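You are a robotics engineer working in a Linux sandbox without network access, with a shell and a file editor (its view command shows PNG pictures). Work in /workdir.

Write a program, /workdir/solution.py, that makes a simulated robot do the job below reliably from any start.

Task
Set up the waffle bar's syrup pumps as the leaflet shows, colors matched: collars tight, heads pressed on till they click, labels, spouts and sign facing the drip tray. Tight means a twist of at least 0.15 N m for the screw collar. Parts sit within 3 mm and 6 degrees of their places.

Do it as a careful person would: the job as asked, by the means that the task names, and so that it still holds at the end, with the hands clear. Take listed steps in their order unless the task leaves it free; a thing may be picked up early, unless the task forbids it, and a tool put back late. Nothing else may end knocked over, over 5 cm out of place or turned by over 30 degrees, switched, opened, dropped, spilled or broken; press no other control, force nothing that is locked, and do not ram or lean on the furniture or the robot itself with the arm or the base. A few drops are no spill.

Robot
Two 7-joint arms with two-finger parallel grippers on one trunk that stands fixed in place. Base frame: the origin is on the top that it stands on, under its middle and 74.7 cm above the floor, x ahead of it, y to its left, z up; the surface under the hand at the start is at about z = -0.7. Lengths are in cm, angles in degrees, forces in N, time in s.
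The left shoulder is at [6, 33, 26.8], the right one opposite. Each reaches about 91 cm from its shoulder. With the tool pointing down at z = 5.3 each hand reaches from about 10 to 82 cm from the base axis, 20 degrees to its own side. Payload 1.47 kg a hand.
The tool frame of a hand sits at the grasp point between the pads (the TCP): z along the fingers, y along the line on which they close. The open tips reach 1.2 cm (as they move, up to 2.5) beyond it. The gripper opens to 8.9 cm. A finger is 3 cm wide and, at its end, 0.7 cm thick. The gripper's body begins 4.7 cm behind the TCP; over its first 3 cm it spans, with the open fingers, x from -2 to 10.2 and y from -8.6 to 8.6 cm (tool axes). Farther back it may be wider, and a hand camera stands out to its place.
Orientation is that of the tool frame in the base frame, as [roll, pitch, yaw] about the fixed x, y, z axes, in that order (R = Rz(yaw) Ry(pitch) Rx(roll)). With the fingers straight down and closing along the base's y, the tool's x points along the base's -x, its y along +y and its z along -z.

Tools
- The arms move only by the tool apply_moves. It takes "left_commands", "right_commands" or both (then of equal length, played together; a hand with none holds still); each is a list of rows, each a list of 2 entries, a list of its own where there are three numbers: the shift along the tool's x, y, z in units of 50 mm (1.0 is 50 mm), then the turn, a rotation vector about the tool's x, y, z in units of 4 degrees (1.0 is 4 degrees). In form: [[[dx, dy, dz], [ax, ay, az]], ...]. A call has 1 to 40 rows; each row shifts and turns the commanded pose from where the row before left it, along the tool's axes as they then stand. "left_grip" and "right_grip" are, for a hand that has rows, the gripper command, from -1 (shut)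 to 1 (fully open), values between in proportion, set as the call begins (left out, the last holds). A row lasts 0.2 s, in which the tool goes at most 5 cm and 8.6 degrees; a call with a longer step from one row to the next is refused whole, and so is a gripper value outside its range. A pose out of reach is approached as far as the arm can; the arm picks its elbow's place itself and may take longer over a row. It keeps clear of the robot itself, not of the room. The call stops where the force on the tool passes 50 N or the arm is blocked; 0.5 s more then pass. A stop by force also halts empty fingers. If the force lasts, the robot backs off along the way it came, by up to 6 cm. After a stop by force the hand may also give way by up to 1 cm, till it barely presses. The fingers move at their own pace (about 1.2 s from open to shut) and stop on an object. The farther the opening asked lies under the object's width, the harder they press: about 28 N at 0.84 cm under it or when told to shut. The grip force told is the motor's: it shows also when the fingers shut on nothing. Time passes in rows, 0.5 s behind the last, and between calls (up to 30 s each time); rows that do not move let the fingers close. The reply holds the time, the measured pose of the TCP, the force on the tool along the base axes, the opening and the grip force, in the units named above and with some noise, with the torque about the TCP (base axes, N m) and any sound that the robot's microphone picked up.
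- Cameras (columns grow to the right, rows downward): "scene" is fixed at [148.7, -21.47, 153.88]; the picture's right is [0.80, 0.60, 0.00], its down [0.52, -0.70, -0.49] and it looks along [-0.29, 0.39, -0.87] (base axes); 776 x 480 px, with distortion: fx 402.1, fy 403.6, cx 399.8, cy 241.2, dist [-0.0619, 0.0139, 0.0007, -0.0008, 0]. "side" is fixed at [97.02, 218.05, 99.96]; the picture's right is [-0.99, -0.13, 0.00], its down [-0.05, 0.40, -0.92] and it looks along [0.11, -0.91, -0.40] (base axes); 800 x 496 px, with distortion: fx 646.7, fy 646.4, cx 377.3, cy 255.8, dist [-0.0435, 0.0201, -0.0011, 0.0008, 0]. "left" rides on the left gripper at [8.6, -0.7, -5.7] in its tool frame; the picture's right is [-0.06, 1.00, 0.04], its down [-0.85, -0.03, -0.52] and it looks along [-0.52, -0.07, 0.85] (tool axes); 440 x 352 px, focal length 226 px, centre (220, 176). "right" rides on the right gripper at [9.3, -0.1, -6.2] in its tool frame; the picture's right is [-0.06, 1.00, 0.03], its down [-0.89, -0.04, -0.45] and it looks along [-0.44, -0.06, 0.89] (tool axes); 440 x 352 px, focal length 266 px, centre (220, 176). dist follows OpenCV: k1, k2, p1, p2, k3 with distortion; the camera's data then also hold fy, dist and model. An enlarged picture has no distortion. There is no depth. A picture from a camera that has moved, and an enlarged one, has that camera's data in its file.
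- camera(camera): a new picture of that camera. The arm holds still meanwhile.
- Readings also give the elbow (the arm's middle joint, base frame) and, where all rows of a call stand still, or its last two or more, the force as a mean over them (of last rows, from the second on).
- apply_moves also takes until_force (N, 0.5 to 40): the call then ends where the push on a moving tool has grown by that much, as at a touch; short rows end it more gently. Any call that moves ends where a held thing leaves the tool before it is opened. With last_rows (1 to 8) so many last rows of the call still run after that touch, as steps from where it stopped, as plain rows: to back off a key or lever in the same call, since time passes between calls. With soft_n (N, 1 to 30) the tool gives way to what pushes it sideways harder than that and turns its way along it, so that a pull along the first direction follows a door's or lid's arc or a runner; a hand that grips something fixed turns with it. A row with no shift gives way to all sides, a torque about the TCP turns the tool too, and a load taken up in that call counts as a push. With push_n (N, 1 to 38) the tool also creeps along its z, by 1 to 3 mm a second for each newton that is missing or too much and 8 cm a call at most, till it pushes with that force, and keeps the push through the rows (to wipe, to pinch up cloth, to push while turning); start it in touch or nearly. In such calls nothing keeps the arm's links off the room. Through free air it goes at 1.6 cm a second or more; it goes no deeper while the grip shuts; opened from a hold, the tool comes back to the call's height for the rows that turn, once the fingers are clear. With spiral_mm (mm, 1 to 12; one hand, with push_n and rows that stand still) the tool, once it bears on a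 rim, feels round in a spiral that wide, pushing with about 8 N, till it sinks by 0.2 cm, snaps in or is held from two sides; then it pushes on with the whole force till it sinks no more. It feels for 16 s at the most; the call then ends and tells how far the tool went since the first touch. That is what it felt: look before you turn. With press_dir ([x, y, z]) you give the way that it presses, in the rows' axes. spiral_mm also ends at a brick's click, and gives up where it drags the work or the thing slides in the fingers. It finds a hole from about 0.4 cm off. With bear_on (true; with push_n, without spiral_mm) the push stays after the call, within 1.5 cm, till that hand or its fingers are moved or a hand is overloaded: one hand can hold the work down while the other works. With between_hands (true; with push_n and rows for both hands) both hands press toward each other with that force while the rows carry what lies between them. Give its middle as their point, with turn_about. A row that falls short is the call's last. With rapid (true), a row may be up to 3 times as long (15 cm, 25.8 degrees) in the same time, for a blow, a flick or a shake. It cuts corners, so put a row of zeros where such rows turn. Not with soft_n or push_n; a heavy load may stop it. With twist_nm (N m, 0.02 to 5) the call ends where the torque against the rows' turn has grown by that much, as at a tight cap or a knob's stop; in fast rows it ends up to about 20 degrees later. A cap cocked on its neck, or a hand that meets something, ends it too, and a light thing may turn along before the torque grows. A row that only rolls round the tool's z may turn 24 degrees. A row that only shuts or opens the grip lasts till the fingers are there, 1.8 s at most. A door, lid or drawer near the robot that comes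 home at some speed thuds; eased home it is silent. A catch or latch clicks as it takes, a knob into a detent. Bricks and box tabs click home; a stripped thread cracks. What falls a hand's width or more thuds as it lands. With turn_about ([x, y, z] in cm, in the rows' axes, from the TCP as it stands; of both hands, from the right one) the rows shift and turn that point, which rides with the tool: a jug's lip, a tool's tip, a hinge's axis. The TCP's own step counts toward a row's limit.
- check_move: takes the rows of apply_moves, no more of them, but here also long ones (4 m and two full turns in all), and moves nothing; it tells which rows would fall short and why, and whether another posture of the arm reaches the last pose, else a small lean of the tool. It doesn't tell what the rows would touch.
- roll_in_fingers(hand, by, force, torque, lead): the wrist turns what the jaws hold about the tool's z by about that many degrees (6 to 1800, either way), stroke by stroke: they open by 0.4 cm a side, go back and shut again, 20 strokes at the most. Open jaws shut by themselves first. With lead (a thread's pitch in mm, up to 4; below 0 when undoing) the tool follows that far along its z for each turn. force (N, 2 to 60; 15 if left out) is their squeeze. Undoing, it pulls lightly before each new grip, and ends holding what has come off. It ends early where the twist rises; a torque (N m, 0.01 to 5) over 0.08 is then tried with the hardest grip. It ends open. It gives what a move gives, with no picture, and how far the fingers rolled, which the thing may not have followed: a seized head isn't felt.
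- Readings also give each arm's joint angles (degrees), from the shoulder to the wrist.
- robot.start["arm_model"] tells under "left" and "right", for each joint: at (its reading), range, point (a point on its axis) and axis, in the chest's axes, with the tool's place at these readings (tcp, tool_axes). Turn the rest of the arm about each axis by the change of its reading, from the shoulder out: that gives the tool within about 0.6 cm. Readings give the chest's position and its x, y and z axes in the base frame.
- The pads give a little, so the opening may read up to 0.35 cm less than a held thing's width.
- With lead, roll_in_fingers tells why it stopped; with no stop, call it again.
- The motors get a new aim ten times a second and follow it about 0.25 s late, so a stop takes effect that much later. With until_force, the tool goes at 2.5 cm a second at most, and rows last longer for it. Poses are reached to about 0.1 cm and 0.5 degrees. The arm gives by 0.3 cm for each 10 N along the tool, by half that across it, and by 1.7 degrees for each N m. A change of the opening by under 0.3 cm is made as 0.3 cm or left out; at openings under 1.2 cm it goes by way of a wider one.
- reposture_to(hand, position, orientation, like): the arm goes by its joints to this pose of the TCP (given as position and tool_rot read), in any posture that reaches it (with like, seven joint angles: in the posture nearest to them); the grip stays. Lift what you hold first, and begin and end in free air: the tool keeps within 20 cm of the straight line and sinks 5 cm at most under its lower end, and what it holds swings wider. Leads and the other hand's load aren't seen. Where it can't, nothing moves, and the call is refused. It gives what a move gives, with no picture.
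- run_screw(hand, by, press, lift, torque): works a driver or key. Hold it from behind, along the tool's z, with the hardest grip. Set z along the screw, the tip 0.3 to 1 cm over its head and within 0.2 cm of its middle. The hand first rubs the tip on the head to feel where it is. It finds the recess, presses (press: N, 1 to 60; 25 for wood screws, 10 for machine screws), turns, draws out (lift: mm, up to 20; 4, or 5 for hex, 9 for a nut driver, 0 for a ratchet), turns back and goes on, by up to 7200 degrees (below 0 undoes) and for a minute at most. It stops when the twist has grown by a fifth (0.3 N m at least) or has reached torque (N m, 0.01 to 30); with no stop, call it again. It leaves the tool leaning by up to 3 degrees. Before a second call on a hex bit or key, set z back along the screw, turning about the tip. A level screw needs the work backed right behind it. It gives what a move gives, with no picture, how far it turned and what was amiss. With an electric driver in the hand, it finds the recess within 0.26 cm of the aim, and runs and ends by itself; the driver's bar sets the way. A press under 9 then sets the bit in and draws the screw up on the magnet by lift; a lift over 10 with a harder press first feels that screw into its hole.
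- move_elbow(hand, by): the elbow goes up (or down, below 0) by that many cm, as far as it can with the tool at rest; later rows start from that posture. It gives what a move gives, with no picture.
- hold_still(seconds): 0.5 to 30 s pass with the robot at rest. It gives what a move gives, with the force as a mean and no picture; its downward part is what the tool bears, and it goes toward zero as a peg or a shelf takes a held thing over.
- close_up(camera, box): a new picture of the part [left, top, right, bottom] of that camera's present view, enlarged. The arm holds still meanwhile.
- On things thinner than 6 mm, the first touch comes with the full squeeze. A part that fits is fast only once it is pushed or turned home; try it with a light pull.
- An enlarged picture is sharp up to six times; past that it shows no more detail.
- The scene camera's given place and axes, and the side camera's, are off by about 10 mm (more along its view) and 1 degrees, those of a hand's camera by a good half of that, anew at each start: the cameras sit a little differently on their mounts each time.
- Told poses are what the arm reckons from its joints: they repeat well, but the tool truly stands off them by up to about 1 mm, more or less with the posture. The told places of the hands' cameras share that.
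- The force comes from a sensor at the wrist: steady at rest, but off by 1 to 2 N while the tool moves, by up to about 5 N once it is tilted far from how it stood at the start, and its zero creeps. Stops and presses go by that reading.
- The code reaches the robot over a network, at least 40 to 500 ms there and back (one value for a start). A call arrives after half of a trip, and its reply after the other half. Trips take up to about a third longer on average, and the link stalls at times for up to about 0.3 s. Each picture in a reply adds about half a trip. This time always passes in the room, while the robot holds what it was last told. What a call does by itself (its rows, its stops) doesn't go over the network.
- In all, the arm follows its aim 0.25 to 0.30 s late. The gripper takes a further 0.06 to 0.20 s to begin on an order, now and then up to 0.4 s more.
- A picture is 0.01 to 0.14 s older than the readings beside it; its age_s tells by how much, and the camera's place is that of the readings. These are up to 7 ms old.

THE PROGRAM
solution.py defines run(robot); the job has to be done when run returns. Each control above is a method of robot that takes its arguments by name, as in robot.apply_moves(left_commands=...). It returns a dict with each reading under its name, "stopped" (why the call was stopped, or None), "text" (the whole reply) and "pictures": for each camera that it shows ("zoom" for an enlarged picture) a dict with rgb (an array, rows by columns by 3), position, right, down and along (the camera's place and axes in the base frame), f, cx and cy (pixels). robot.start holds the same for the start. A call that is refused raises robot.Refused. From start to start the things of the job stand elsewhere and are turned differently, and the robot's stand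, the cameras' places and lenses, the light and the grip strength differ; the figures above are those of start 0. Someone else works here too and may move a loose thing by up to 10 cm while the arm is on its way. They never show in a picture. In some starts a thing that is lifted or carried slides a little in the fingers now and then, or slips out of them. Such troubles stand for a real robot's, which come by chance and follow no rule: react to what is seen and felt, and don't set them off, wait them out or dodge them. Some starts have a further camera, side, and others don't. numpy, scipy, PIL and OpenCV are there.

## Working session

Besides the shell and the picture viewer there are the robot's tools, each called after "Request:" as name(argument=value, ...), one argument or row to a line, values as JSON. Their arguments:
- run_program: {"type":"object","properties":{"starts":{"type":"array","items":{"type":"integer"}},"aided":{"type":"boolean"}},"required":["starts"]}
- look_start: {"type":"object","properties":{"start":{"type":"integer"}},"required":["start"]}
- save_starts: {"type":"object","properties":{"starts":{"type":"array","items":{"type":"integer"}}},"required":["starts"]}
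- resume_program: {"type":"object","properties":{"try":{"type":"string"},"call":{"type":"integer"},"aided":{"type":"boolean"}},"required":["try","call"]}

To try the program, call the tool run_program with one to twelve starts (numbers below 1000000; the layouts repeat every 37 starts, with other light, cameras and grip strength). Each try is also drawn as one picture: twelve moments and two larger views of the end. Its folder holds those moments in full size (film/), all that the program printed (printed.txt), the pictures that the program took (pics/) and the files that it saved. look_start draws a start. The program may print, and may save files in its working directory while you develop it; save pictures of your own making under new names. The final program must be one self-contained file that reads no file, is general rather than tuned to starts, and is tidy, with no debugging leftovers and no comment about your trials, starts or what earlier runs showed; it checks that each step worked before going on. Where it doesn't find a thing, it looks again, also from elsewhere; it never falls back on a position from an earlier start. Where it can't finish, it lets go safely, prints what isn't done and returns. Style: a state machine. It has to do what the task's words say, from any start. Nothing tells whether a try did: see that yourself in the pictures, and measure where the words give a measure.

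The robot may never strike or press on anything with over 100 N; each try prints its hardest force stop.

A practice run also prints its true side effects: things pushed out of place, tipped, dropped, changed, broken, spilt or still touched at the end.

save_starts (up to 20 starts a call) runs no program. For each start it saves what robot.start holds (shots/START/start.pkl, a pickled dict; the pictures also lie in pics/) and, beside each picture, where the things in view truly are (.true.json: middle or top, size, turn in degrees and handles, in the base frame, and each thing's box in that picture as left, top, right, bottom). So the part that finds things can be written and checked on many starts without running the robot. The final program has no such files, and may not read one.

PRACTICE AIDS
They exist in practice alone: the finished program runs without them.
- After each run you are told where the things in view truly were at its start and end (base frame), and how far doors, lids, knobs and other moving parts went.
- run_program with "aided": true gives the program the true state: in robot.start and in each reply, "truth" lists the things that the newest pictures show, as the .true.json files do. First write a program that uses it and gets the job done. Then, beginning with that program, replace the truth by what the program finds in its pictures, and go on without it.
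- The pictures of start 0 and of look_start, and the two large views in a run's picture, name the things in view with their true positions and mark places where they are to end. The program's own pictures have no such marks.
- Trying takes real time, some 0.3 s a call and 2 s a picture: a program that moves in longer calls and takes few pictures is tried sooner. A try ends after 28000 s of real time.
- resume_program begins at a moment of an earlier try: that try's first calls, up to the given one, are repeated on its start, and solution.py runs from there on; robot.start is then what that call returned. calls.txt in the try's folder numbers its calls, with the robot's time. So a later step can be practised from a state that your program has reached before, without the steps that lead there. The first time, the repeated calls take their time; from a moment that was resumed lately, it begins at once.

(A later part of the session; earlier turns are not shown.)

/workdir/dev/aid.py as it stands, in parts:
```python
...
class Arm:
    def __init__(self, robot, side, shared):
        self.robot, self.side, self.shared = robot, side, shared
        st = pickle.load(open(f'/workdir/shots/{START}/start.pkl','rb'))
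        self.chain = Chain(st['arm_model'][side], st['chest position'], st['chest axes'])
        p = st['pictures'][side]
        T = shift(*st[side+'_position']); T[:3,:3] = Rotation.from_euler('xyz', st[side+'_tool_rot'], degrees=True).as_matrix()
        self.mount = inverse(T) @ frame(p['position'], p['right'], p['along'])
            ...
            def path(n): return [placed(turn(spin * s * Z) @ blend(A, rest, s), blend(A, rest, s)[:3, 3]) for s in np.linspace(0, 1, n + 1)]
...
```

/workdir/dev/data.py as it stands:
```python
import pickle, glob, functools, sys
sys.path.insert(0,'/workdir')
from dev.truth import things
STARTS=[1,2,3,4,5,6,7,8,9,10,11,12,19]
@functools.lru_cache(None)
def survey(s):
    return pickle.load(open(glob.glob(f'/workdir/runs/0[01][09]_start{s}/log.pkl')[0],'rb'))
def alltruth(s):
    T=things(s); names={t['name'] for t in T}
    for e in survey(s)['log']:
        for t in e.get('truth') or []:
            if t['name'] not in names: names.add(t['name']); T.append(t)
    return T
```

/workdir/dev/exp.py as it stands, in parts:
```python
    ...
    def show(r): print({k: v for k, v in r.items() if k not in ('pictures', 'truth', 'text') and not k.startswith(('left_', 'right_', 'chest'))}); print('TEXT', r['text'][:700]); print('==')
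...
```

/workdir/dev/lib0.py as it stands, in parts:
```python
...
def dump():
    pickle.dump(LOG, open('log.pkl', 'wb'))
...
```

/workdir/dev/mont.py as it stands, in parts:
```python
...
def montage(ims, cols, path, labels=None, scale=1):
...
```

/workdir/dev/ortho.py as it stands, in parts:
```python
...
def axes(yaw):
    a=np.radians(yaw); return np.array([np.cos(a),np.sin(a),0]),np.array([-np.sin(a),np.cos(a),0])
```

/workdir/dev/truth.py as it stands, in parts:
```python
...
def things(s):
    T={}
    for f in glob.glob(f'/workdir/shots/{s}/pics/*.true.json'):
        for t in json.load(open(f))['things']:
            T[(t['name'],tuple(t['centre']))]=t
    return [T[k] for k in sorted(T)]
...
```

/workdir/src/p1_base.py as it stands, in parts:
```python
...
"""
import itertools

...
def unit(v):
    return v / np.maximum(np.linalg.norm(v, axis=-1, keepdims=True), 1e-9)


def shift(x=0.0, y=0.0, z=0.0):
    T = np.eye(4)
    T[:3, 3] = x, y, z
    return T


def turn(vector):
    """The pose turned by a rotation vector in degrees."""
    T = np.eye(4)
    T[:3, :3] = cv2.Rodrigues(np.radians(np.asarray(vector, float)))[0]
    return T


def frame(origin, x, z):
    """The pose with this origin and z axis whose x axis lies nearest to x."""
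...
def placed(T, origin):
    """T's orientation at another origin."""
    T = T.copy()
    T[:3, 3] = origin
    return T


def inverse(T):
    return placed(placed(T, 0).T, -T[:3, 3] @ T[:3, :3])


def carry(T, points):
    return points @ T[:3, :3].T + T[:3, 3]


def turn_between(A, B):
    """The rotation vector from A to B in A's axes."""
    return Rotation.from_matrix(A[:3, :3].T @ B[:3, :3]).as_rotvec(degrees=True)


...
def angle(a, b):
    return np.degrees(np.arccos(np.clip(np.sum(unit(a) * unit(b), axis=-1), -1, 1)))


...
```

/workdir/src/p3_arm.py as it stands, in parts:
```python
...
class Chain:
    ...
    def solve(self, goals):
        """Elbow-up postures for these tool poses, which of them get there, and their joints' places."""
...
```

View /workdir/tmp/m1.png

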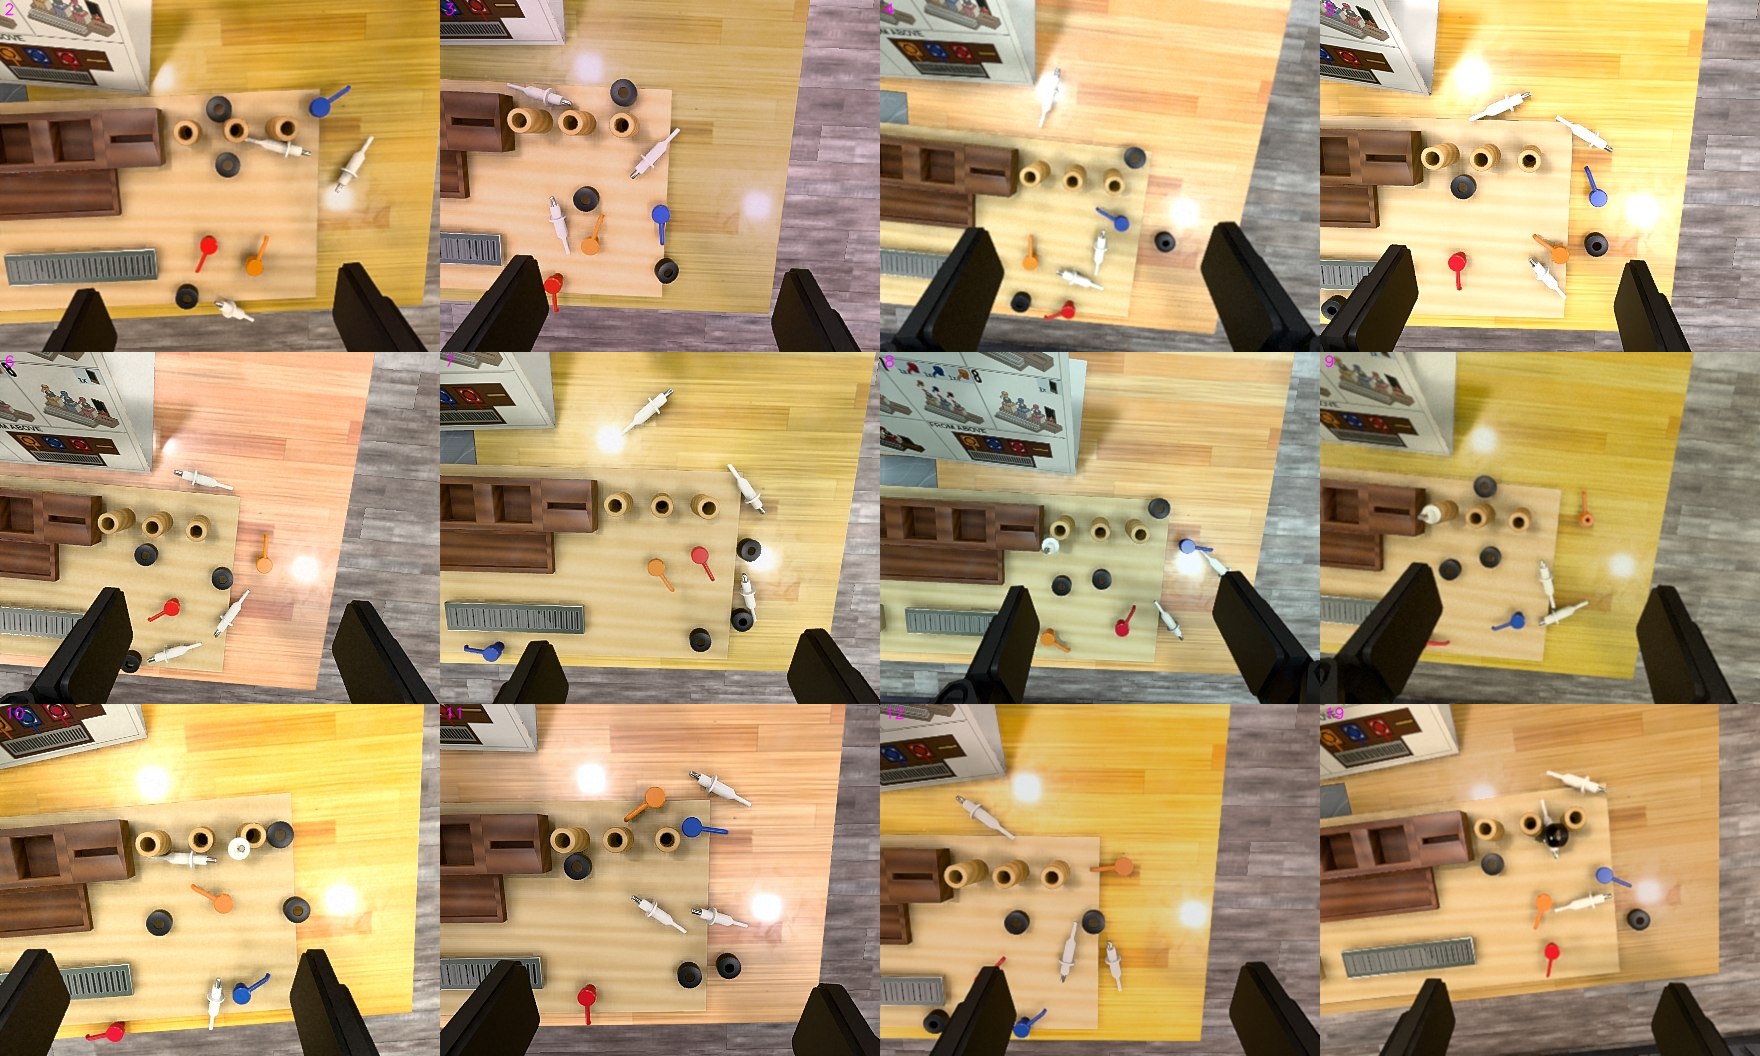

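View /workdir/tmp/m2.png

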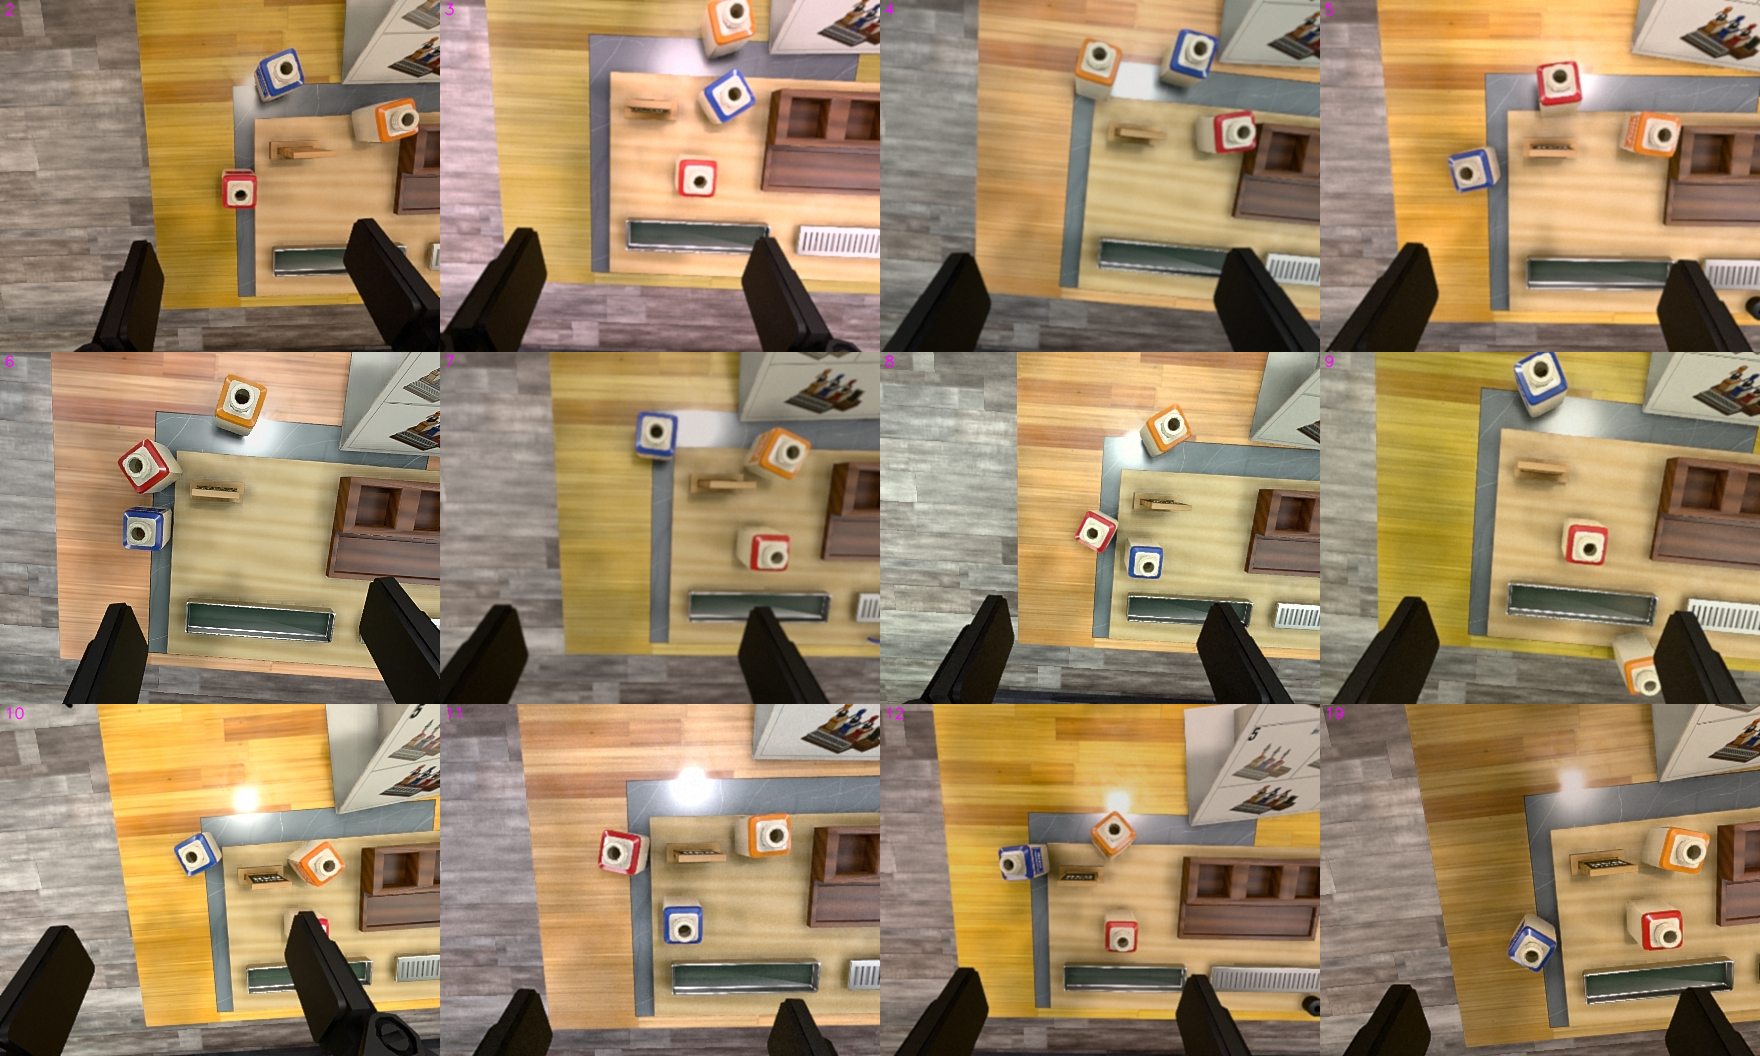

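```bash
cd /workdir && cat > src/p2_shapes.py <<'EOF'


# ------------------------------------------------------------------ shapes

def box(x, y, z):
    return np.array(list(itertools.product(x, y, z)), float)


def lathe(*rings, sides=24):
    """The corners of a round body; each ring is a radius and a height."""
    a = np.arange(sides) * 2 * np.pi / sides
    return np.vstack([np.column_stack([r * np.cos(a), r * np.sin(a), np.full(sides, z)]) for r, z in rings])


def loop(x, y, z, cut=0.0):
    """A level rectangle with these half sides and its corners cut."""
    quarter = np.array([[x, y - cut], [x - cut, y]] if cut else [[x, y]])
    flat = np.vstack([quarter, quarter[::-1] * [-1, 1], -quarter, quarter[::-1] * [1, -1]])
    return np.column_stack([flat, np.full(len(flat), z)])


def rod(start, end, radius):
    start, end = np.array(start, float), np.array(end, float)
    return carry(frame(start, X, end - start), lathe((radius, 0), (radius, np.linalg.norm(end - start)), sides=12))


def dots(starts, ends, grain):
    """Evenly spread points on line segments, and the segment of each."""
    reached = np.concatenate([[0], np.cumsum(np.linalg.norm(ends - starts, axis=1))])
    at = np.interp(np.arange(grain / 2, reached[-1], grain), reached, np.arange(len(reached)))
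    which = at.astype(int)
    return starts[which] + (at - which)[:, None] * (ends - starts)[which], which


class Shape:
    """A union of convex solids, each given as (paint, corners), and closed lines drawn on them."""

    def __init__(self, solids, lines=(), grain=0.25):
        planes, edges, skin, paints = [], [], [], []
        for paint, corners in solids:
            hull = ConvexHull(corners)
            planes.append(np.unique(hull.equations.round(6), axis=0))
            normals = hull.equations[:, :3]
            for i, k in itertools.product(range(len(normals)), range(3)):
                j = hull.neighbors[i, k]
                if i < j and normals[i] @ normals[j] < 0.9999:
                    edges.append([*corners[np.delete(hull.simplices[i], k)], normals[i], normals[j]])
            skin.append(self.cover(corners[hull.simplices], 1.3 * grain))
            paints += [paint] * len(skin[-1])
        for line in lines:
            edges += [[a, b, Z, -Z] for a, b in zip(line, np.roll(line, 1, axis=0))]
        edges = np.array(edges)
        self.planes = np.vstack(planes)
        self.firsts = np.cumsum([0] + [len(p) for p in planes[:-1]])
        self.corners = np.vstack([corners for _, corners in solids])
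        self.middle = (self.corners.min(0) + self.corners.max(0)) / 2
        self.radius = np.linalg.norm(self.corners - self.middle, axis=1).max()
        self.points, which = dots(edges[:, 0], edges[:, 1], grain)
        self.tangents, self.faces = unit(edges[which, 1] - edges[which, 0]), edges[which, 2:]
        self.sharp = angle(self.faces[:, 0], self.faces[:, 1]) > 35
        outer = self.distance(np.vstack(skin)) > -0.01
        self.skin, self.paints = np.vstack(skin)[outer], np.array(paints)[outer]

    @staticmethod
    def cover(triangles, grain):
        """Points about a grain apart on these triangles."""
        area = np.linalg.norm(np.cross(triangles[:, 1] - triangles[:, 0], triangles[:, 2] - triangles[:, 0]), axis=1)
        chance = np.random.default_rng(0)
        which = chance.choice(len(area), int(4 * area.sum() / grain ** 2) + 20, p=area / area.sum())
        points = np.einsum("nk,nkd->nd", chance.dirichlet([0.6] * 3, len(which)), triangles[which])
        points = np.vstack([triangles.reshape(-1, 3), points])
        return points[np.unique(np.floor(points / grain), axis=0, return_index=True)[1]]

    def distance(self, points):
        """How far outside these points are, at least."""
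        heights = self.planes[:, :3] @ points.T + self.planes[:, 3:]
        return np.maximum.reduceat(heights, self.firsts).min(0)

    def hides(self, points, eye, margin):
        """Which points the shape, grown by the margin, hides from the eye."""
        near = self.planes[:, :3] @ points.T + self.planes[:, 3:] - margin
        far = (self.planes[:, :3] @ eye + self.planes[:, 3] - margin)[:, None]
        crossing = near / (near - far + 1e-12)
        enter = np.maximum.reduceat(np.where(near > 0, np.where(far > 0, 2, crossing), 0), self.firsts)
        leave = np.minimum.reduceat(np.where((near < 0) & (far > 0), crossing, 1), self.firsts)
        return (enter < leave).any(0)


def reach_of_tips(width):
    """How far the fingertips stand beyond the TCP at this opening."""
    return np.sqrt(5.2 ** 2 - (width / 2 - 1) ** 2) - 2.67


@functools.lru_cache(maxsize=None)
def gripper(width, whole=True):
    """The fingers at this opening, in the tool frame; if whole, with the body and its camera."""
    tip, y = reach_of_tips(width), width / 2
    bend = np.interp(width, [0, 2, 4, 8.9], [5.1, 6.05, 6.85, 8.5]), np.interp(width, [0, 2, 4, 8.9], [-3.9, -4.3, -4.9, -6.9])
    finger = [np.vstack([box((-1.5, 1.5), (y, y + 0.7), (tip - 4, tip - 0.3)), box((-1.2, 1.2), (y, y + 0.7), [tip])]),
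              box((-0.8, 0.8), (y + 0.6, y + 1.3), (tip - 4, tip - 0.7)),
              box((-1.4, 1.4), (y + 0.1, y + 1.6), (tip - 5.2, tip - 4)),
              np.vstack([box((-0.7, 0.7), (y + 0.3, y + 1.7), [tip - 4.4]), box((-0.7, 0.7), [bend[0]], (bend[1], bend[1] - 1)),
                         box((-0.7, 0.7), (1, 5), [-9])])]
    solids = finger + [part * [1, -1, 1] for part in finger]
    if whole:
        solids += [np.vstack([box((-2.6, 2.6), (-5, 5), [-4.7]), box((-3.9, 3.9), (-5, 5), (-14, -20))]),
                   box((6.9, 11.3), (-2.3, 2.3), (-10.3, -5.9)), box((-5.8, -3), (-2.5, 2.5), (-12, -8.2)),
                   np.vstack([box((7, 9), (-1, 1), [-8]), box((2, 4.5), (-1, 1), [-13])])]
    return Shape([("black", solid) for solid in solids], grain=0.3 if not whole else 1.0)


POCKETS, SLOT, RECESS = (-8.5, 0.0, 8.5), (16.75, 0.0), (0.0, -7.85)

CADDY = Shape([("brown", box((-13, 20.5), (-4, 4), (0, 3.8))), ("brown", box((-13, 13), (-11.7, -3.9), (0, 1.3)))],
              [loop(2.9, 2.9, 3.8) + [x, 0, 0] for x in POCKETS]
              + [loop(3.0, 0.6, 3.8) + [*SLOT, 0], loop(12.2, 2.9, 1.3) + [*RECESS, 0]], grain=0.6)
BOARD = Shape([("wood", box((-38, 44), (-28, 6), (-0.8, 0)))], grain=1.0)
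HOLDERS = Shape([("wood", lathe((1.7, 0), (1.7, 6.5)) + [x, 0, 0]) for x in (25.5, 32.5, 39.5)]
                + [("wood", box((-35.3, -27.7), (-0.8, 1.8), (0, 2.2)))], grain=0.4)
LEAFLET = Shape([("white", np.vstack([box((-21, 21), (-9.65, 9.65), [0]), box((-21, 21), (8, 9.65), [26.5])]))], grain=1.0)

TRAY = Shape([("steel", np.vstack([loop(12, 2.7, z, 0.3) for z in (0, 1.8)]))], [loop(11.7, 2.4, 1.8, 0.2)], grain=0.5)
GRATE = Shape([("steel", box((-12, 12), (-2.7, 2.7), (0.6, 1.4))), ("steel", box((-11.6, 11.6), (-2.3, 2.3), (0, 0.6)))], grain=0.5)
SIGN = Shape([("wood", box((-2.8, 2.8), (-0.4, 0.4), (0, 10)))], grain=0.3)
CROCK = Shape([("cream", np.vstack([loop(2.7, 2.7, z, 0.3) for z in (0, 6.4)])),
               ("colour", np.vstack([loop(2.7, 2.7, 6.4, 0.3), loop(2.7, 2.7, 7.0, 0.3), loop(2.3, 2.3, 7.25, 0.3)])),
               ("cream", np.vstack([loop(2.3, 2.3, 7.25, 0.3), loop(1.95, 1.95, 7.5, 0.3)])),
               ("cream", lathe((1.45, 7.5), (1.45, 9)))], [lathe((0.9, 9))], grain=0.35)
BARREL = Shape([("white", lathe((0.3, 0), (0.3, 2.8), sides=12)), ("white", lathe((0.3, 2.8), (0.8, 3.6), (0.8, 6.6))),
                ("white", lathe((1.35, 6.6), (1.35, 6.85))), ("white", lathe((0.7, 6.85), (0.7, 8.75))),
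                ("steel", lathe((0.38, 8.75), (0.38, 10.2), sides=12))], grain=0.2)
COLLAR = Shape([("black", lathe((1.87, 0), (1.87, 1.6)))], [lathe((0.76, 1.6)), lathe((1.45, 0))], grain=0.2)
HEAD = Shape([("colour", lathe((1.0, 0), (1.0, 1.4))), ("colour", lathe((1.4, 1.4), (1.4, 2.5))),
              ("colour", rod((0, -1.2, 2), (0, -4.5, 2), 0.35)), ("colour", rod((0, -4.4, 2), (0, -5.15, 1.15), 0.3))], grain=0.2)
EOF
cat > src/p4_sight.py <<'EOF'


# ------------------------------------------------------------------ pictures

class Thing:
    """Something on the table: its shape and where it is."""

    def __init__(self, name, shape, pose=None, colour=None):
        self.name, self.shape, self.pose, self.colour = name, shape, pose, colour

    @property
    def middle(self):
        return carry(self.pose, self.shape.middle)


class Lens:
    """How a hand camera truly sits against its told place."""

    def __init__(self):
        self.offset = np.eye(4)


def sample(image, pixels):
    """An image's values at these places, given as rows of pixels."""
    flat = np.clip(pixels.reshape(-1, 2) - 0.5, -5, 5000).astype(np.float32)
    padded = np.resize(flat, (len(flat) // 1000 + 1, 1000, 2))
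    values = cv2.remap(image, padded, None, cv2.INTER_LINEAR, borderMode=cv2.BORDER_REPLICATE)
    return values.reshape(-1, *image.shape[2:])[:len(flat)].reshape(*pixels.shape[:-1], *image.shape[2:])


class View:
    """A hand camera's picture and where it was taken from."""

    def __init__(self, picture, lens, tool, width):
        self.rgb, self.lens = np.ascontiguousarray(picture["rgb"]), lens
        self.told = frame(picture["position"], picture["right"], picture["along"])
        self.focus, self.centre = picture["f"], np.array([picture["cx"], picture["cy"]])
        self.fingers = Thing("fingers", gripper(round(max(width, 0.0), 1), False), tool)
        logs = np.log(cv2.GaussianBlur(self.rgb.astype(np.float32), (0, 0), 0.9) + 25)
        tones = logs @ np.float32([[0.25, 1, 0], [0.25, -1, 0.8], [0.25, 0, -0.8]])
        self.slopes = [cv2.Sobel(tones, cv2.CV_32F, *order, scale=1 / 8) for order in ((1, 0), (0, 1))]

    @property
    def pose(self):
        return self.told @ self.lens.offset

    def project(self, points):
        """Pixels and depths of these points."""
        seen = carry(inverse(self.pose), points)
        return self.centre + self.focus * seen[..., :2] / np.maximum(seen[..., 2:], 0.1), seen[..., 2]

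    def frames(self, points, border=3):
        pixels, depth = self.project(points)
        return (depth > 1) & (pixels > border).all(-1) & (pixels < np.array(self.rgb.shape[1::-1]) - border).all(-1)

    def shows(self, points, things, margin=0.15):
        """Which points are in the picture and not behind the fingers or one of the things."""
        seen, eye = self.frames(points), self.pose[:3, 3]
        for thing in [self.fingers, *things]:
            rays, to_thing = points - eye, thing.middle - eye
            share = np.clip(rays @ to_thing / np.sum(rays * rays, -1), 0, 1)
            close = seen & (np.linalg.norm(rays * share[:, None] - to_thing, axis=1) < thing.shape.radius + 1)
            if close.any():
                back = inverse(thing.pose)
                seen[close] = ~thing.shape.hides(carry(back, points[close]), carry(back, eye), margin)
        return seen

    def outline(self, shape, pose, things):
        """Which of a shape's edge points this view should show."""
        eye = carry(inverse(pose), self.pose[:3, 3])
        facing = np.einsum("nkd,nd->nk", shape.faces, eye - shape.points) > 0
        which = np.flatnonzero(np.where(shape.sharp, facing.any(1), facing[:, 0] != facing[:, 1]))
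        which = which[self.shows(carry(pose, shape.points[which]), things)]
        return which[~shape.hides(shape.points[which], eye, -0.01)]

    def edges(self, points, tangents, reach):
        """Looks across the projected edges for edges in the picture, as far as the reach in cm.

        Gives for each point the directions in which a shift moves it across by a cm, as seen at its depth,
        and the places and strengths of the edges found.
        """
        pixels, depth = self.project(points)
        along = unit(self.project(points + 0.01 * tangents)[0] - pixels)
        across, scale = along[:, ::-1] * [1, -1], depth / self.focus
        count = int(np.clip(reach / scale.min(), 3, 40))
        steps = np.arange(-count - 1, count + 2)
        right, down = (sample(slope, pixels[:, None] + steps[:, None] * across[:, None]) for slope in self.slopes)
        steep, askew = (np.linalg.norm(right * way[:, :1, None] + down * way[:, 1:, None], axis=2) for way in (across, along))
        before, here, after = steep[:, :-2], steep[:, 1:-1], steep[:, 2:]
        peak = (here > before) & (here >= after)
        places = steps[1:-1] + peak * 0.5 * (before - after) / np.minimum(before - 2 * here + after, -1e-9)
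        clear = np.maximum(here - 2 * askew[:, 1:-1], 0) ** 2
        ways = np.column_stack([across, -np.sum(across * (pixels - self.centre), 1) / self.focus]) @ self.pose[:3, :3].T
        return ways, places * scale[:, None], peak * clear / (clear + 0.02 ** 2), scale


def nudge(step):
    return shift(*step[:3]) @ turn(np.degrees(step[3:]))


def fit(shape, pose, views, things=(), reach=0.8, slack=(1, 1, 1, 15, 15, 15), axes=np.eye(4), lenses=()):
    """Moves a shape until its edges lie on edges of the views; gives its pose and the share of edges that do.

    The slack is how far it may be off along and about the axes. The lenses given are adjusted with it.
    """
    doubt = np.concatenate([slack[:3], np.radians(slack[3:])] + [[1, 1, 1, 0.03, 0.03, 0.03]] * len(lenses))
    total, share = np.zeros(len(doubt)), 0.0
    for blur in np.geomspace(reach / 2, 0.03, 4):
        pivot = placed(axes, carry(pose, shape.middle))
        found = []
        for view in views:
            which = view.outline(shape, pose, things)
            if len(which) > 5:
                points = carry(pose, shape.points[which])
                ways, places, strengths, scale = view.edges(points, shape.tangents[which] @ pose[:3, :3].T, 2.5 * blur)
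                levers = [np.hstack([ways @ about[:3, :3], np.cross(points - about[:3, 3], ways) @ about[:3, :3]])
                          for about in (pivot, view.pose)]
                J = np.hstack([levers[0]] + [-levers[1] * (lens is view.lens) for lens in lenses])
                found.append((J, places, strengths, scale))
        if not found:
            return pose, 0.0
        step = np.zeros(len(doubt))
        for sharpen in np.geomspace(1, 0.5, 6):
            normal, pull, hits = np.diag(doubt ** -2), -total * doubt ** -2, []
            for J, places, strengths, scale in found:
                spread = np.maximum(blur * sharpen, 0.9 * scale)
                votes = strengths * np.exp(-0.5 * ((places - (J @ step)[:, None]) / spread[:, None]) ** 2)
                weights = 0.2 / (votes.sum(1) + 0.15) / (spread ** 2 + 0.05 ** 2)
                normal = normal + J.T @ (J * (weights * votes.sum(1))[:, None])
                pull = pull + J.T @ (weights * np.sum(votes * places, 1))
                hits.append(votes.max(1))
            step = np.linalg.solve(normal, pull)
        total += step
        pose, share = pivot @ nudge(step[:6]) @ inverse(pivot) @ pose, np.concatenate(hits).mean()
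        for k, lens in enumerate(lenses, 1):
            lens.offset = lens.offset @ nudge(step[6 * k:6 * k + 6])
    return pose, share
EOF
sed -i 's/^import itertools/import functools\nimport itertools/' src/p1_base.py
cat > dev/core.py <<'EOF'
import glob, sys
sys.path.insert(0,'/workdir')
exec('\n'.join(open(f).read() for f in sorted(glob.glob('/workdir/src/p*.py'))))
from dev.data import *
from dev.mont import montage
np.set_printoptions(precision=2, suppress=True, linewidth=200)
def tool_of(read, side):
    T = shift(*read[side+'_position']); T[:3,:3] = Rotation.from_euler('xyz', read[side+'_tool_rot'], degrees=True).as_matrix(); return T
def views_of(log, lenses):
    return [View(e['pic'], lenses[e['side']], tool_of(e['read'], e['side']), e['read'][e['side']+'_gripper_width']) for e in log]
SH = dict(caddy=CADDY, tray=TRAY, grate=GRATE, sign=SIGN, crock=CROCK, barrel=BARREL, collar=COLLAR, head=HEAD, leaflet=LEAFLET)
MID = dict(caddy=(3.75,-3.85,1.9), tray=(0,0,.9), grate=(0,0,.7), sign=(0,0,5), crock=(0,0,4.5), barrel=(0,0,5.1), collar=(0,0,.8), head=(0,-2,1.25), leaflet=(0,0,13.25))
def true_things(ts):
    out = []
    for t in ts:
        k = t['name'].split()[-1]
        if k in SH:
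            col = {'maple':'orange','blueberry':'blue','strawberry':'red','orange':'orange','blue':'blue','red':'red'}.get(t['name'].split()[0])
            th = Thing(k, SH[k], shift(*t['centre']) @ turn(t['yaw']*Z) @ turn(t['tilt']*X) @ shift(*-np.array(MID[k])), col); th.t = t
            out.append(th)
    return out
def draw(view, things, others=(), scale=2, crop=None, colour=(0,255,0)):
    im = cv2.resize(view.rgb, None, fx=scale, fy=scale, interpolation=cv2.INTER_CUBIC)
    for t in things:
        w = view.outline(t.shape, t.pose, [o for o in others if o is not t])
        for p in view.project(carry(t.pose, t.shape.points[w]))[0] * scale - 0.5:
            cv2.circle(im, tuple((p * 16).astype(int)), 12, colour, -1, cv2.LINE_AA, 4)
    if crop is not None:
        c = (view.project(crop[0])[0] * scale).astype(int); h = crop[1]
        im = np.pad(im, ((h,h),(h,h),(0,0))); c = np.clip(c, 0, np.array(im.shape[1::-1]) - 2*h)
        im = im[c[1]:c[1]+2*h, c[0]:c[0]+2*h]
    return im
def vec(T): return np.r_[T[:3,3], turn_between(np.eye(4), T)]
EOF
cat > dev/t_cal.py <<'EOF'
from dev.core import *
import time
out = {}
for s in STARTS:
    lenses = dict(left=Lens(), right=Lens())
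    V = views_of(survey(s)['log'], lenses)
    T = true_things(alltruth(s)); c = [t for t in T if t.name=='caddy'][0]
    t0 = time.time()
    pose = c.pose @ shift(0.5,0.5,0.5)
    for reach in (3, 1.0, 0.5):
        pose, sc = fit(CADDY, pose, V, reach=reach, slack=(3,3,2,.01,.01,5), lenses=list(lenses.values()))
    d = inverse(c.pose @ shift(*MID['caddy'])) @ pose @ shift(*MID['caddy'])
    print(s, round(sc,2), vec(d), vec(lenses['left'].offset), vec(lenses['right'].offset), round(time.time()-t0,1))
    out[s] = (pose, {k: l.offset for k, l in lenses.items()})
    if s == 1:
        c.pose = pose
        montage([draw(V[i], [c, Thing('',BOARD,pose), Thing('',HOLDERS,pose)] + [t for t in T if t.name=='leaflet'], [c]) for i in (2,6,13,17)], 2, 'tmp/m.png')
pickle.dump(out, open('tmp/cal.pkl','wb'))
EOF
export OMP_NUM_THREADS=1 OPENBLAS_NUM_THREADS=1; python -m dev.t_cal
```

```text
1 0.63 [-0.03 -0.   -0.11 -0.01  0.01 -0.07] [-0.31 -0.15  0.38 -0.23  0.59  0.2 ] [-0.44  0.54 -0.27 -0.49 -0.4   0.45] 0.5
2 0.62 [ 0.08 -0.09 -0.09 -0.01  0.01  0.04] [-0.06 -0.09 -0.02  0.09  0.26  0.57] [-0.45 -0.26 -0.38 -0.04 -0.05  0.17] 0.5
3 0.65 [ 0.04 -0.01 -0.12 -0.01 -0.01  0.11] [ 0.37 -0.01 -0.44 -0.21  0.07 -0.23] [-0.09  0.12 -0.43 -0.73 -0.18 -0.  ] 0.5
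4 0.59 [-0.02 -0.05  0.16 -0.01 -0.    0.24] [-0.25  0.22  0.32 -0.39 -0.3  -0.18] [-0.16  0.82  0.72  0.08  0.27  0.08] 0.6
5 0.66 [ 0.05  0.07  0.06 -0.01 -0.01 -0.09] [-0.12 -0.01 -1.32  0.1  -0.25 -0.49] [-0.1  -0.06 -0.1   0.05 -0.13  0.49] 0.5
6 0.72 [ 0.03 -0.01 -0.1  -0.01 -0.    0.35] [-0.07  0.27  0.43  0.3  -0.39 -0.52] [-0.07 -0.36 -0.53  0.01 -0.15  0.45] 0.5
7 0.64 [-0.09 -0.06 -0.01 -0.01  0.01  0.58] [-0.51 -0.37  1.57  0.22 -0.43 -0.32] [ 0.08  0.15 -0.16 -0.89  0.46  0.32] 0.5
8 0.67 [-0.   -0.04  0.09 -0.01 -0.    0.61] [-0.24  0.3  -0.28  0.29  0.16  0.58] [-0.41  0.32 -0.35 -0.4   0.19 -0.24] 0.5
9 0.62 [ 0.03  0.16 -0.02 -0.01  0.    0.22] [ 0.23  0.03 -0.13  0.29 -0.26  0.13] [-0.05 -0.31  0.38 -0.05  0.04  0.29] 0.5
10 0.67 [ 0.04 -0.08 -0.16 -0.01 -0.   -0.05] [ 0.06 -0.18  0.42 -0.09  0.13 -0.26] [ 0.17 -0.05  0.7  -0.42 -0.08 -0.72] 0.5
11 0.69 [ 0.02 -0.05 -0.07 -0.01 -0.   -0.16] [ 0.63  0.34  1.15  0.04  0.31 -0.08] [-0.02 -0.7   0.4   0.15 -0.22  0.22] 0.5
12 0.66 [ 0.01  0.01  0.08 -0.01 -0.    0.44] [-0.31  0.2  -0.04  0.19  0.28 -0.18] [-0.42 -0.68  0.1   0.3   0.02 -0.32] 0.5
19 0.66 [-0.01  0.08  0.07 -0.01 -0.   -0.17] [-0.14 -0.43  0.35  1.09 -0.44  0.16] [-0.36 -0.28  1.26  0.    0.03 -0.87] 0.5
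```

View /workdir/tmp/m.png

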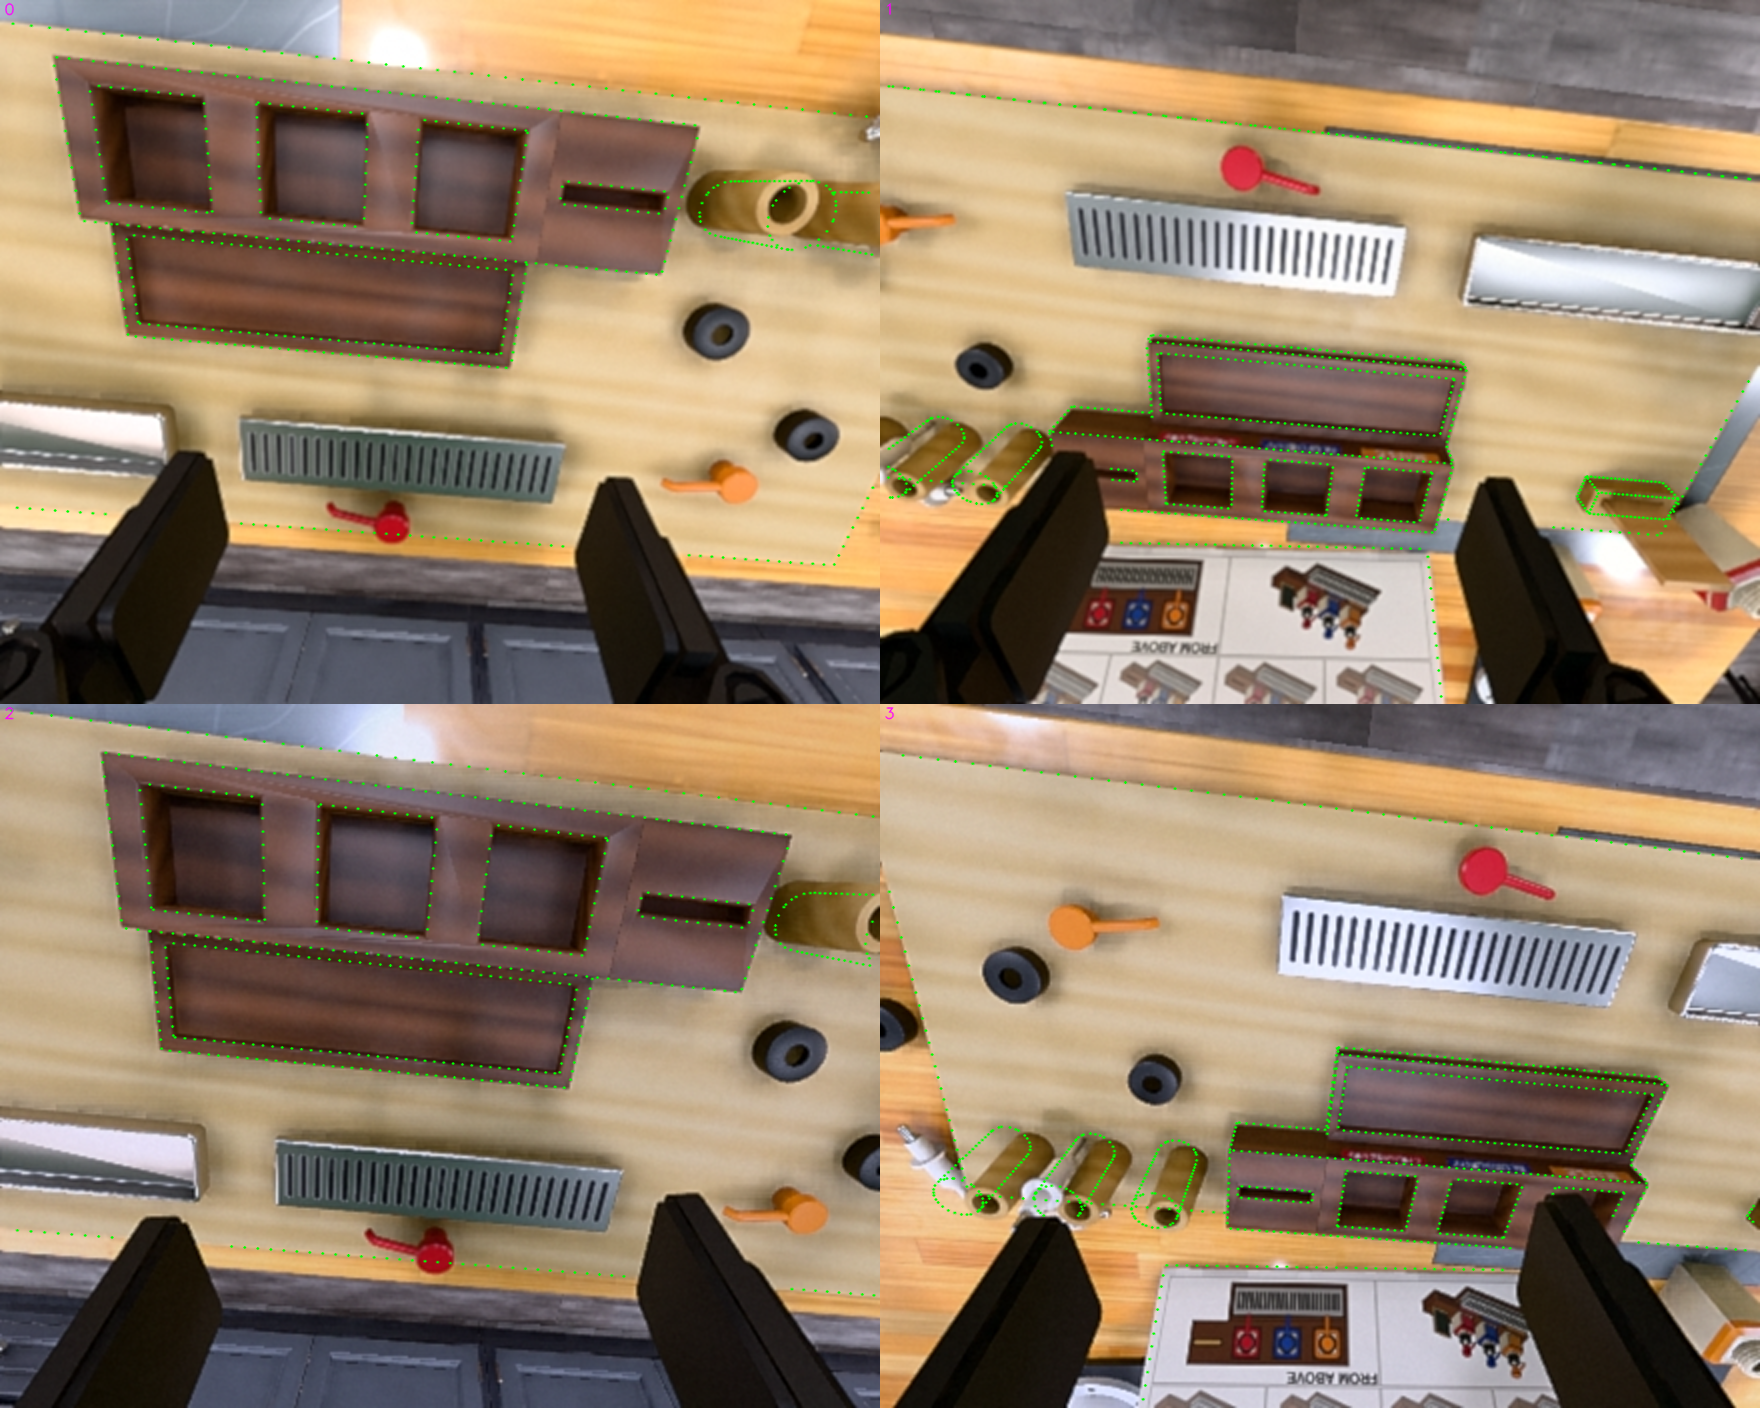

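```bash
cd /workdir
cat >> dev/core.py <<'EOF'
@functools.lru_cache(None)
def scene(s):
    pose, offs = pickle.load(open('/workdir/tmp/cal.pkl','rb'))[s]
    lenses = dict(left=Lens(), right=Lens())
    for k in lenses: lenses[k].offset = offs[k]
    V = views_of(survey(s)['log'], lenses)
    T = true_things(alltruth(s))
    for t in T:
        if t.name == 'caddy': t.pose = pose
    T.append(Thing('holders', HOLDERS, pose))
    return V, T, pose
def match(shape, pose, views, things=(), sig=1.0):
    hits = []
    for v in views:
        w = v.outline(shape, pose, things)
        if len(w) > 5:
            ways, pl, st, sc = v.edges(carry(pose, shape.points[w]), shape.tangents[w] @ pose[:3,:3].T, 0.1)
            hits.append((st * np.exp(-0.5 * (pl / sc[:,None] / sig) ** 2)).max(1))
    return np.concatenate(hits) if hits else np.zeros(0)
def tune(build, params, cases, refit=None, rounds=2, steps=(-.12,-.08,-.04,0,.04,.08,.12)):
    params = dict(params)
    for r in range(rounds):
        sh = build(**params)
        if refit:
            for c in cases: c[0] = fit(sh, c[0], c[1], c[2], reach=0.4, **refit)[0]
        for k in params:
            sc = []
            for d in steps:
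                sh = build(**{**params, k: params[k] + d})
                sc.append(np.concatenate([match(sh, *c) for c in cases]).mean())
            sc = np.array(sc); w = np.maximum(sc - (sc.max() * .6 + sc.min() * .4), 0)
            params[k] = round(params[k] + float(w @ steps / w.sum()), 3)
            if r == rounds - 1: print('  ', k, params[k], (sc * 100).round(1))
    return params
EOF
cat > dev/t_fix.py <<'EOF'
from dev.core import *
for s in STARTS[:7]:
    V, T, pose = scene(s)
    out = []
    for x in (24.5, 30.5, 36.5):
        sh = Shape([('wood', lathe((1.5,0),(1.5,6.5)))], [lathe((0.9,6.5))], grain=0.2)
        p, sc = fit(sh, pose @ shift(x,0,0), V, [t for t in T if t.name!='holders'], reach=1.2, slack=(2,2,.2,.01,.01,.01))
        out += [(inverse(pose) @ p)[:3,3], round(sc,2)]
    print(s, *out)
EOF
python -m dev.t_fix
cat > dev/t_parts.py <<'EOF'
from dev.core import *
ims=[]; labs=[]
err={}
for s in STARTS:
    V, T, pose = scene(s)
    for t in T:
        if t.name in ('caddy','holders'): continue
        oth=[o for o in T if o is not t]
        p, sc = fit(t.shape, t.pose, V, oth, reach=0.6)
        d = carry(p, np.array(MID[t.name])) - carry(t.pose, np.array(MID[t.name]))
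        err.setdefault(t.name, []).append([*d, angle(p[:3,2], t.pose[:3,2]), sc])
        t.pose = p
        if s in (1,2,3):
            v = max((v for v in V if v.shows(t.middle[None], oth)[0] and v.frames(t.middle[None],40)[0]), key=lambda v: v.focus/v.project(t.middle)[1], default=None)
            if v and t.name not in ('leaflet',): ims.append(draw(v,[t],T,scale=2,crop=(t.middle,110))); labs.append(f'{t.name} {sc:.2f}')
for k,e in err.items(): e=np.array(e); print(k, len(e), e.mean(0), e.std(0), np.abs(e[:,:4]).max(0), e[:,4].min().round(2))
montage(ims,8,'tmp/m.png',labs)
EOF
python -m dev.t_parts
```

```text
1 [24.54  0.46  0.02] 0.48 [31.    0.45  0.01] 0.46 [37.61  0.44 -0.04] 0.42
2 [24.54  0.45 -0.02] 0.42 [30.98  0.44  0.03] 0.4 [37.44  0.49 -0.05] 0.35
3 [24.48  0.41  0.12] 0.45 [30.97  0.41  0.06] 0.45 [37.54  0.41  0.06] 0.45
4 [24.44  0.46  0.05] 0.47 [31.02  0.44  0.  ] 0.42 [37.46  0.42  0.09] 0.4
5 [24.47  0.44  0.08] 0.49 [30.98  0.46 -0.02] 0.49 [37.5   0.44  0.02] 0.44
6 [24.53  0.47  0.01] 0.5 [31.04  0.46 -0.04] 0.47 [37.57  0.42 -0.01] 0.44
7 [24.52  0.46 -0.09] 0.5 [31.03  0.43 -0.07] 0.47 [37.51  0.43 -0.12] 0.47
head 39 [0.01 0.05 0.03 5.19 0.52] [0.11 0.09 0.15 2.71 0.06] [ 0.24  0.21  0.33 12.22] 0.39
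crock 39 [-0.04 -0.03  0.28  1.27  0.37] [0.09 0.09 0.17 2.55 0.05] [ 0.37  0.44  0.79 11.4 ] 0.22
grate 13 [-0.05  0.    0.12  7.87  0.59] [0.08 0.07 0.12 0.63 0.03] [0.24 0.18 0.35 9.04] 0.53
tray 13 [ 0.02 -0.06 -0.18  1.02  0.54] [0.09 0.06 0.11 0.57 0.02] [0.16 0.2  0.37 2.29] 0.5
barrel 39 [0.04 0.01 0.12 4.15 0.35] [0.19 0.2  0.17 4.49 0.13] [ 0.66  0.87  0.43 14.99] 0.04
collar 39 [-0.01  0.03 -0.01  3.24  0.66] [0.08 0.05 0.14 4.68 0.12] [ 0.21  0.15  0.35 30.37] 0.3
sign 13 [-0.04 -0.08 -0.05  1.    0.49] [0.1  0.08 0.16 0.9  0.05] [0.25 0.26 0.44 3.7 ] 0.41
leaflet 13 [ 0.72 -0.02  1.03  3.38  0.76] [0.4  0.06 0.26 0.97 0.1 ] [1.01 0.11 1.38 4.2 ] 0.49
```

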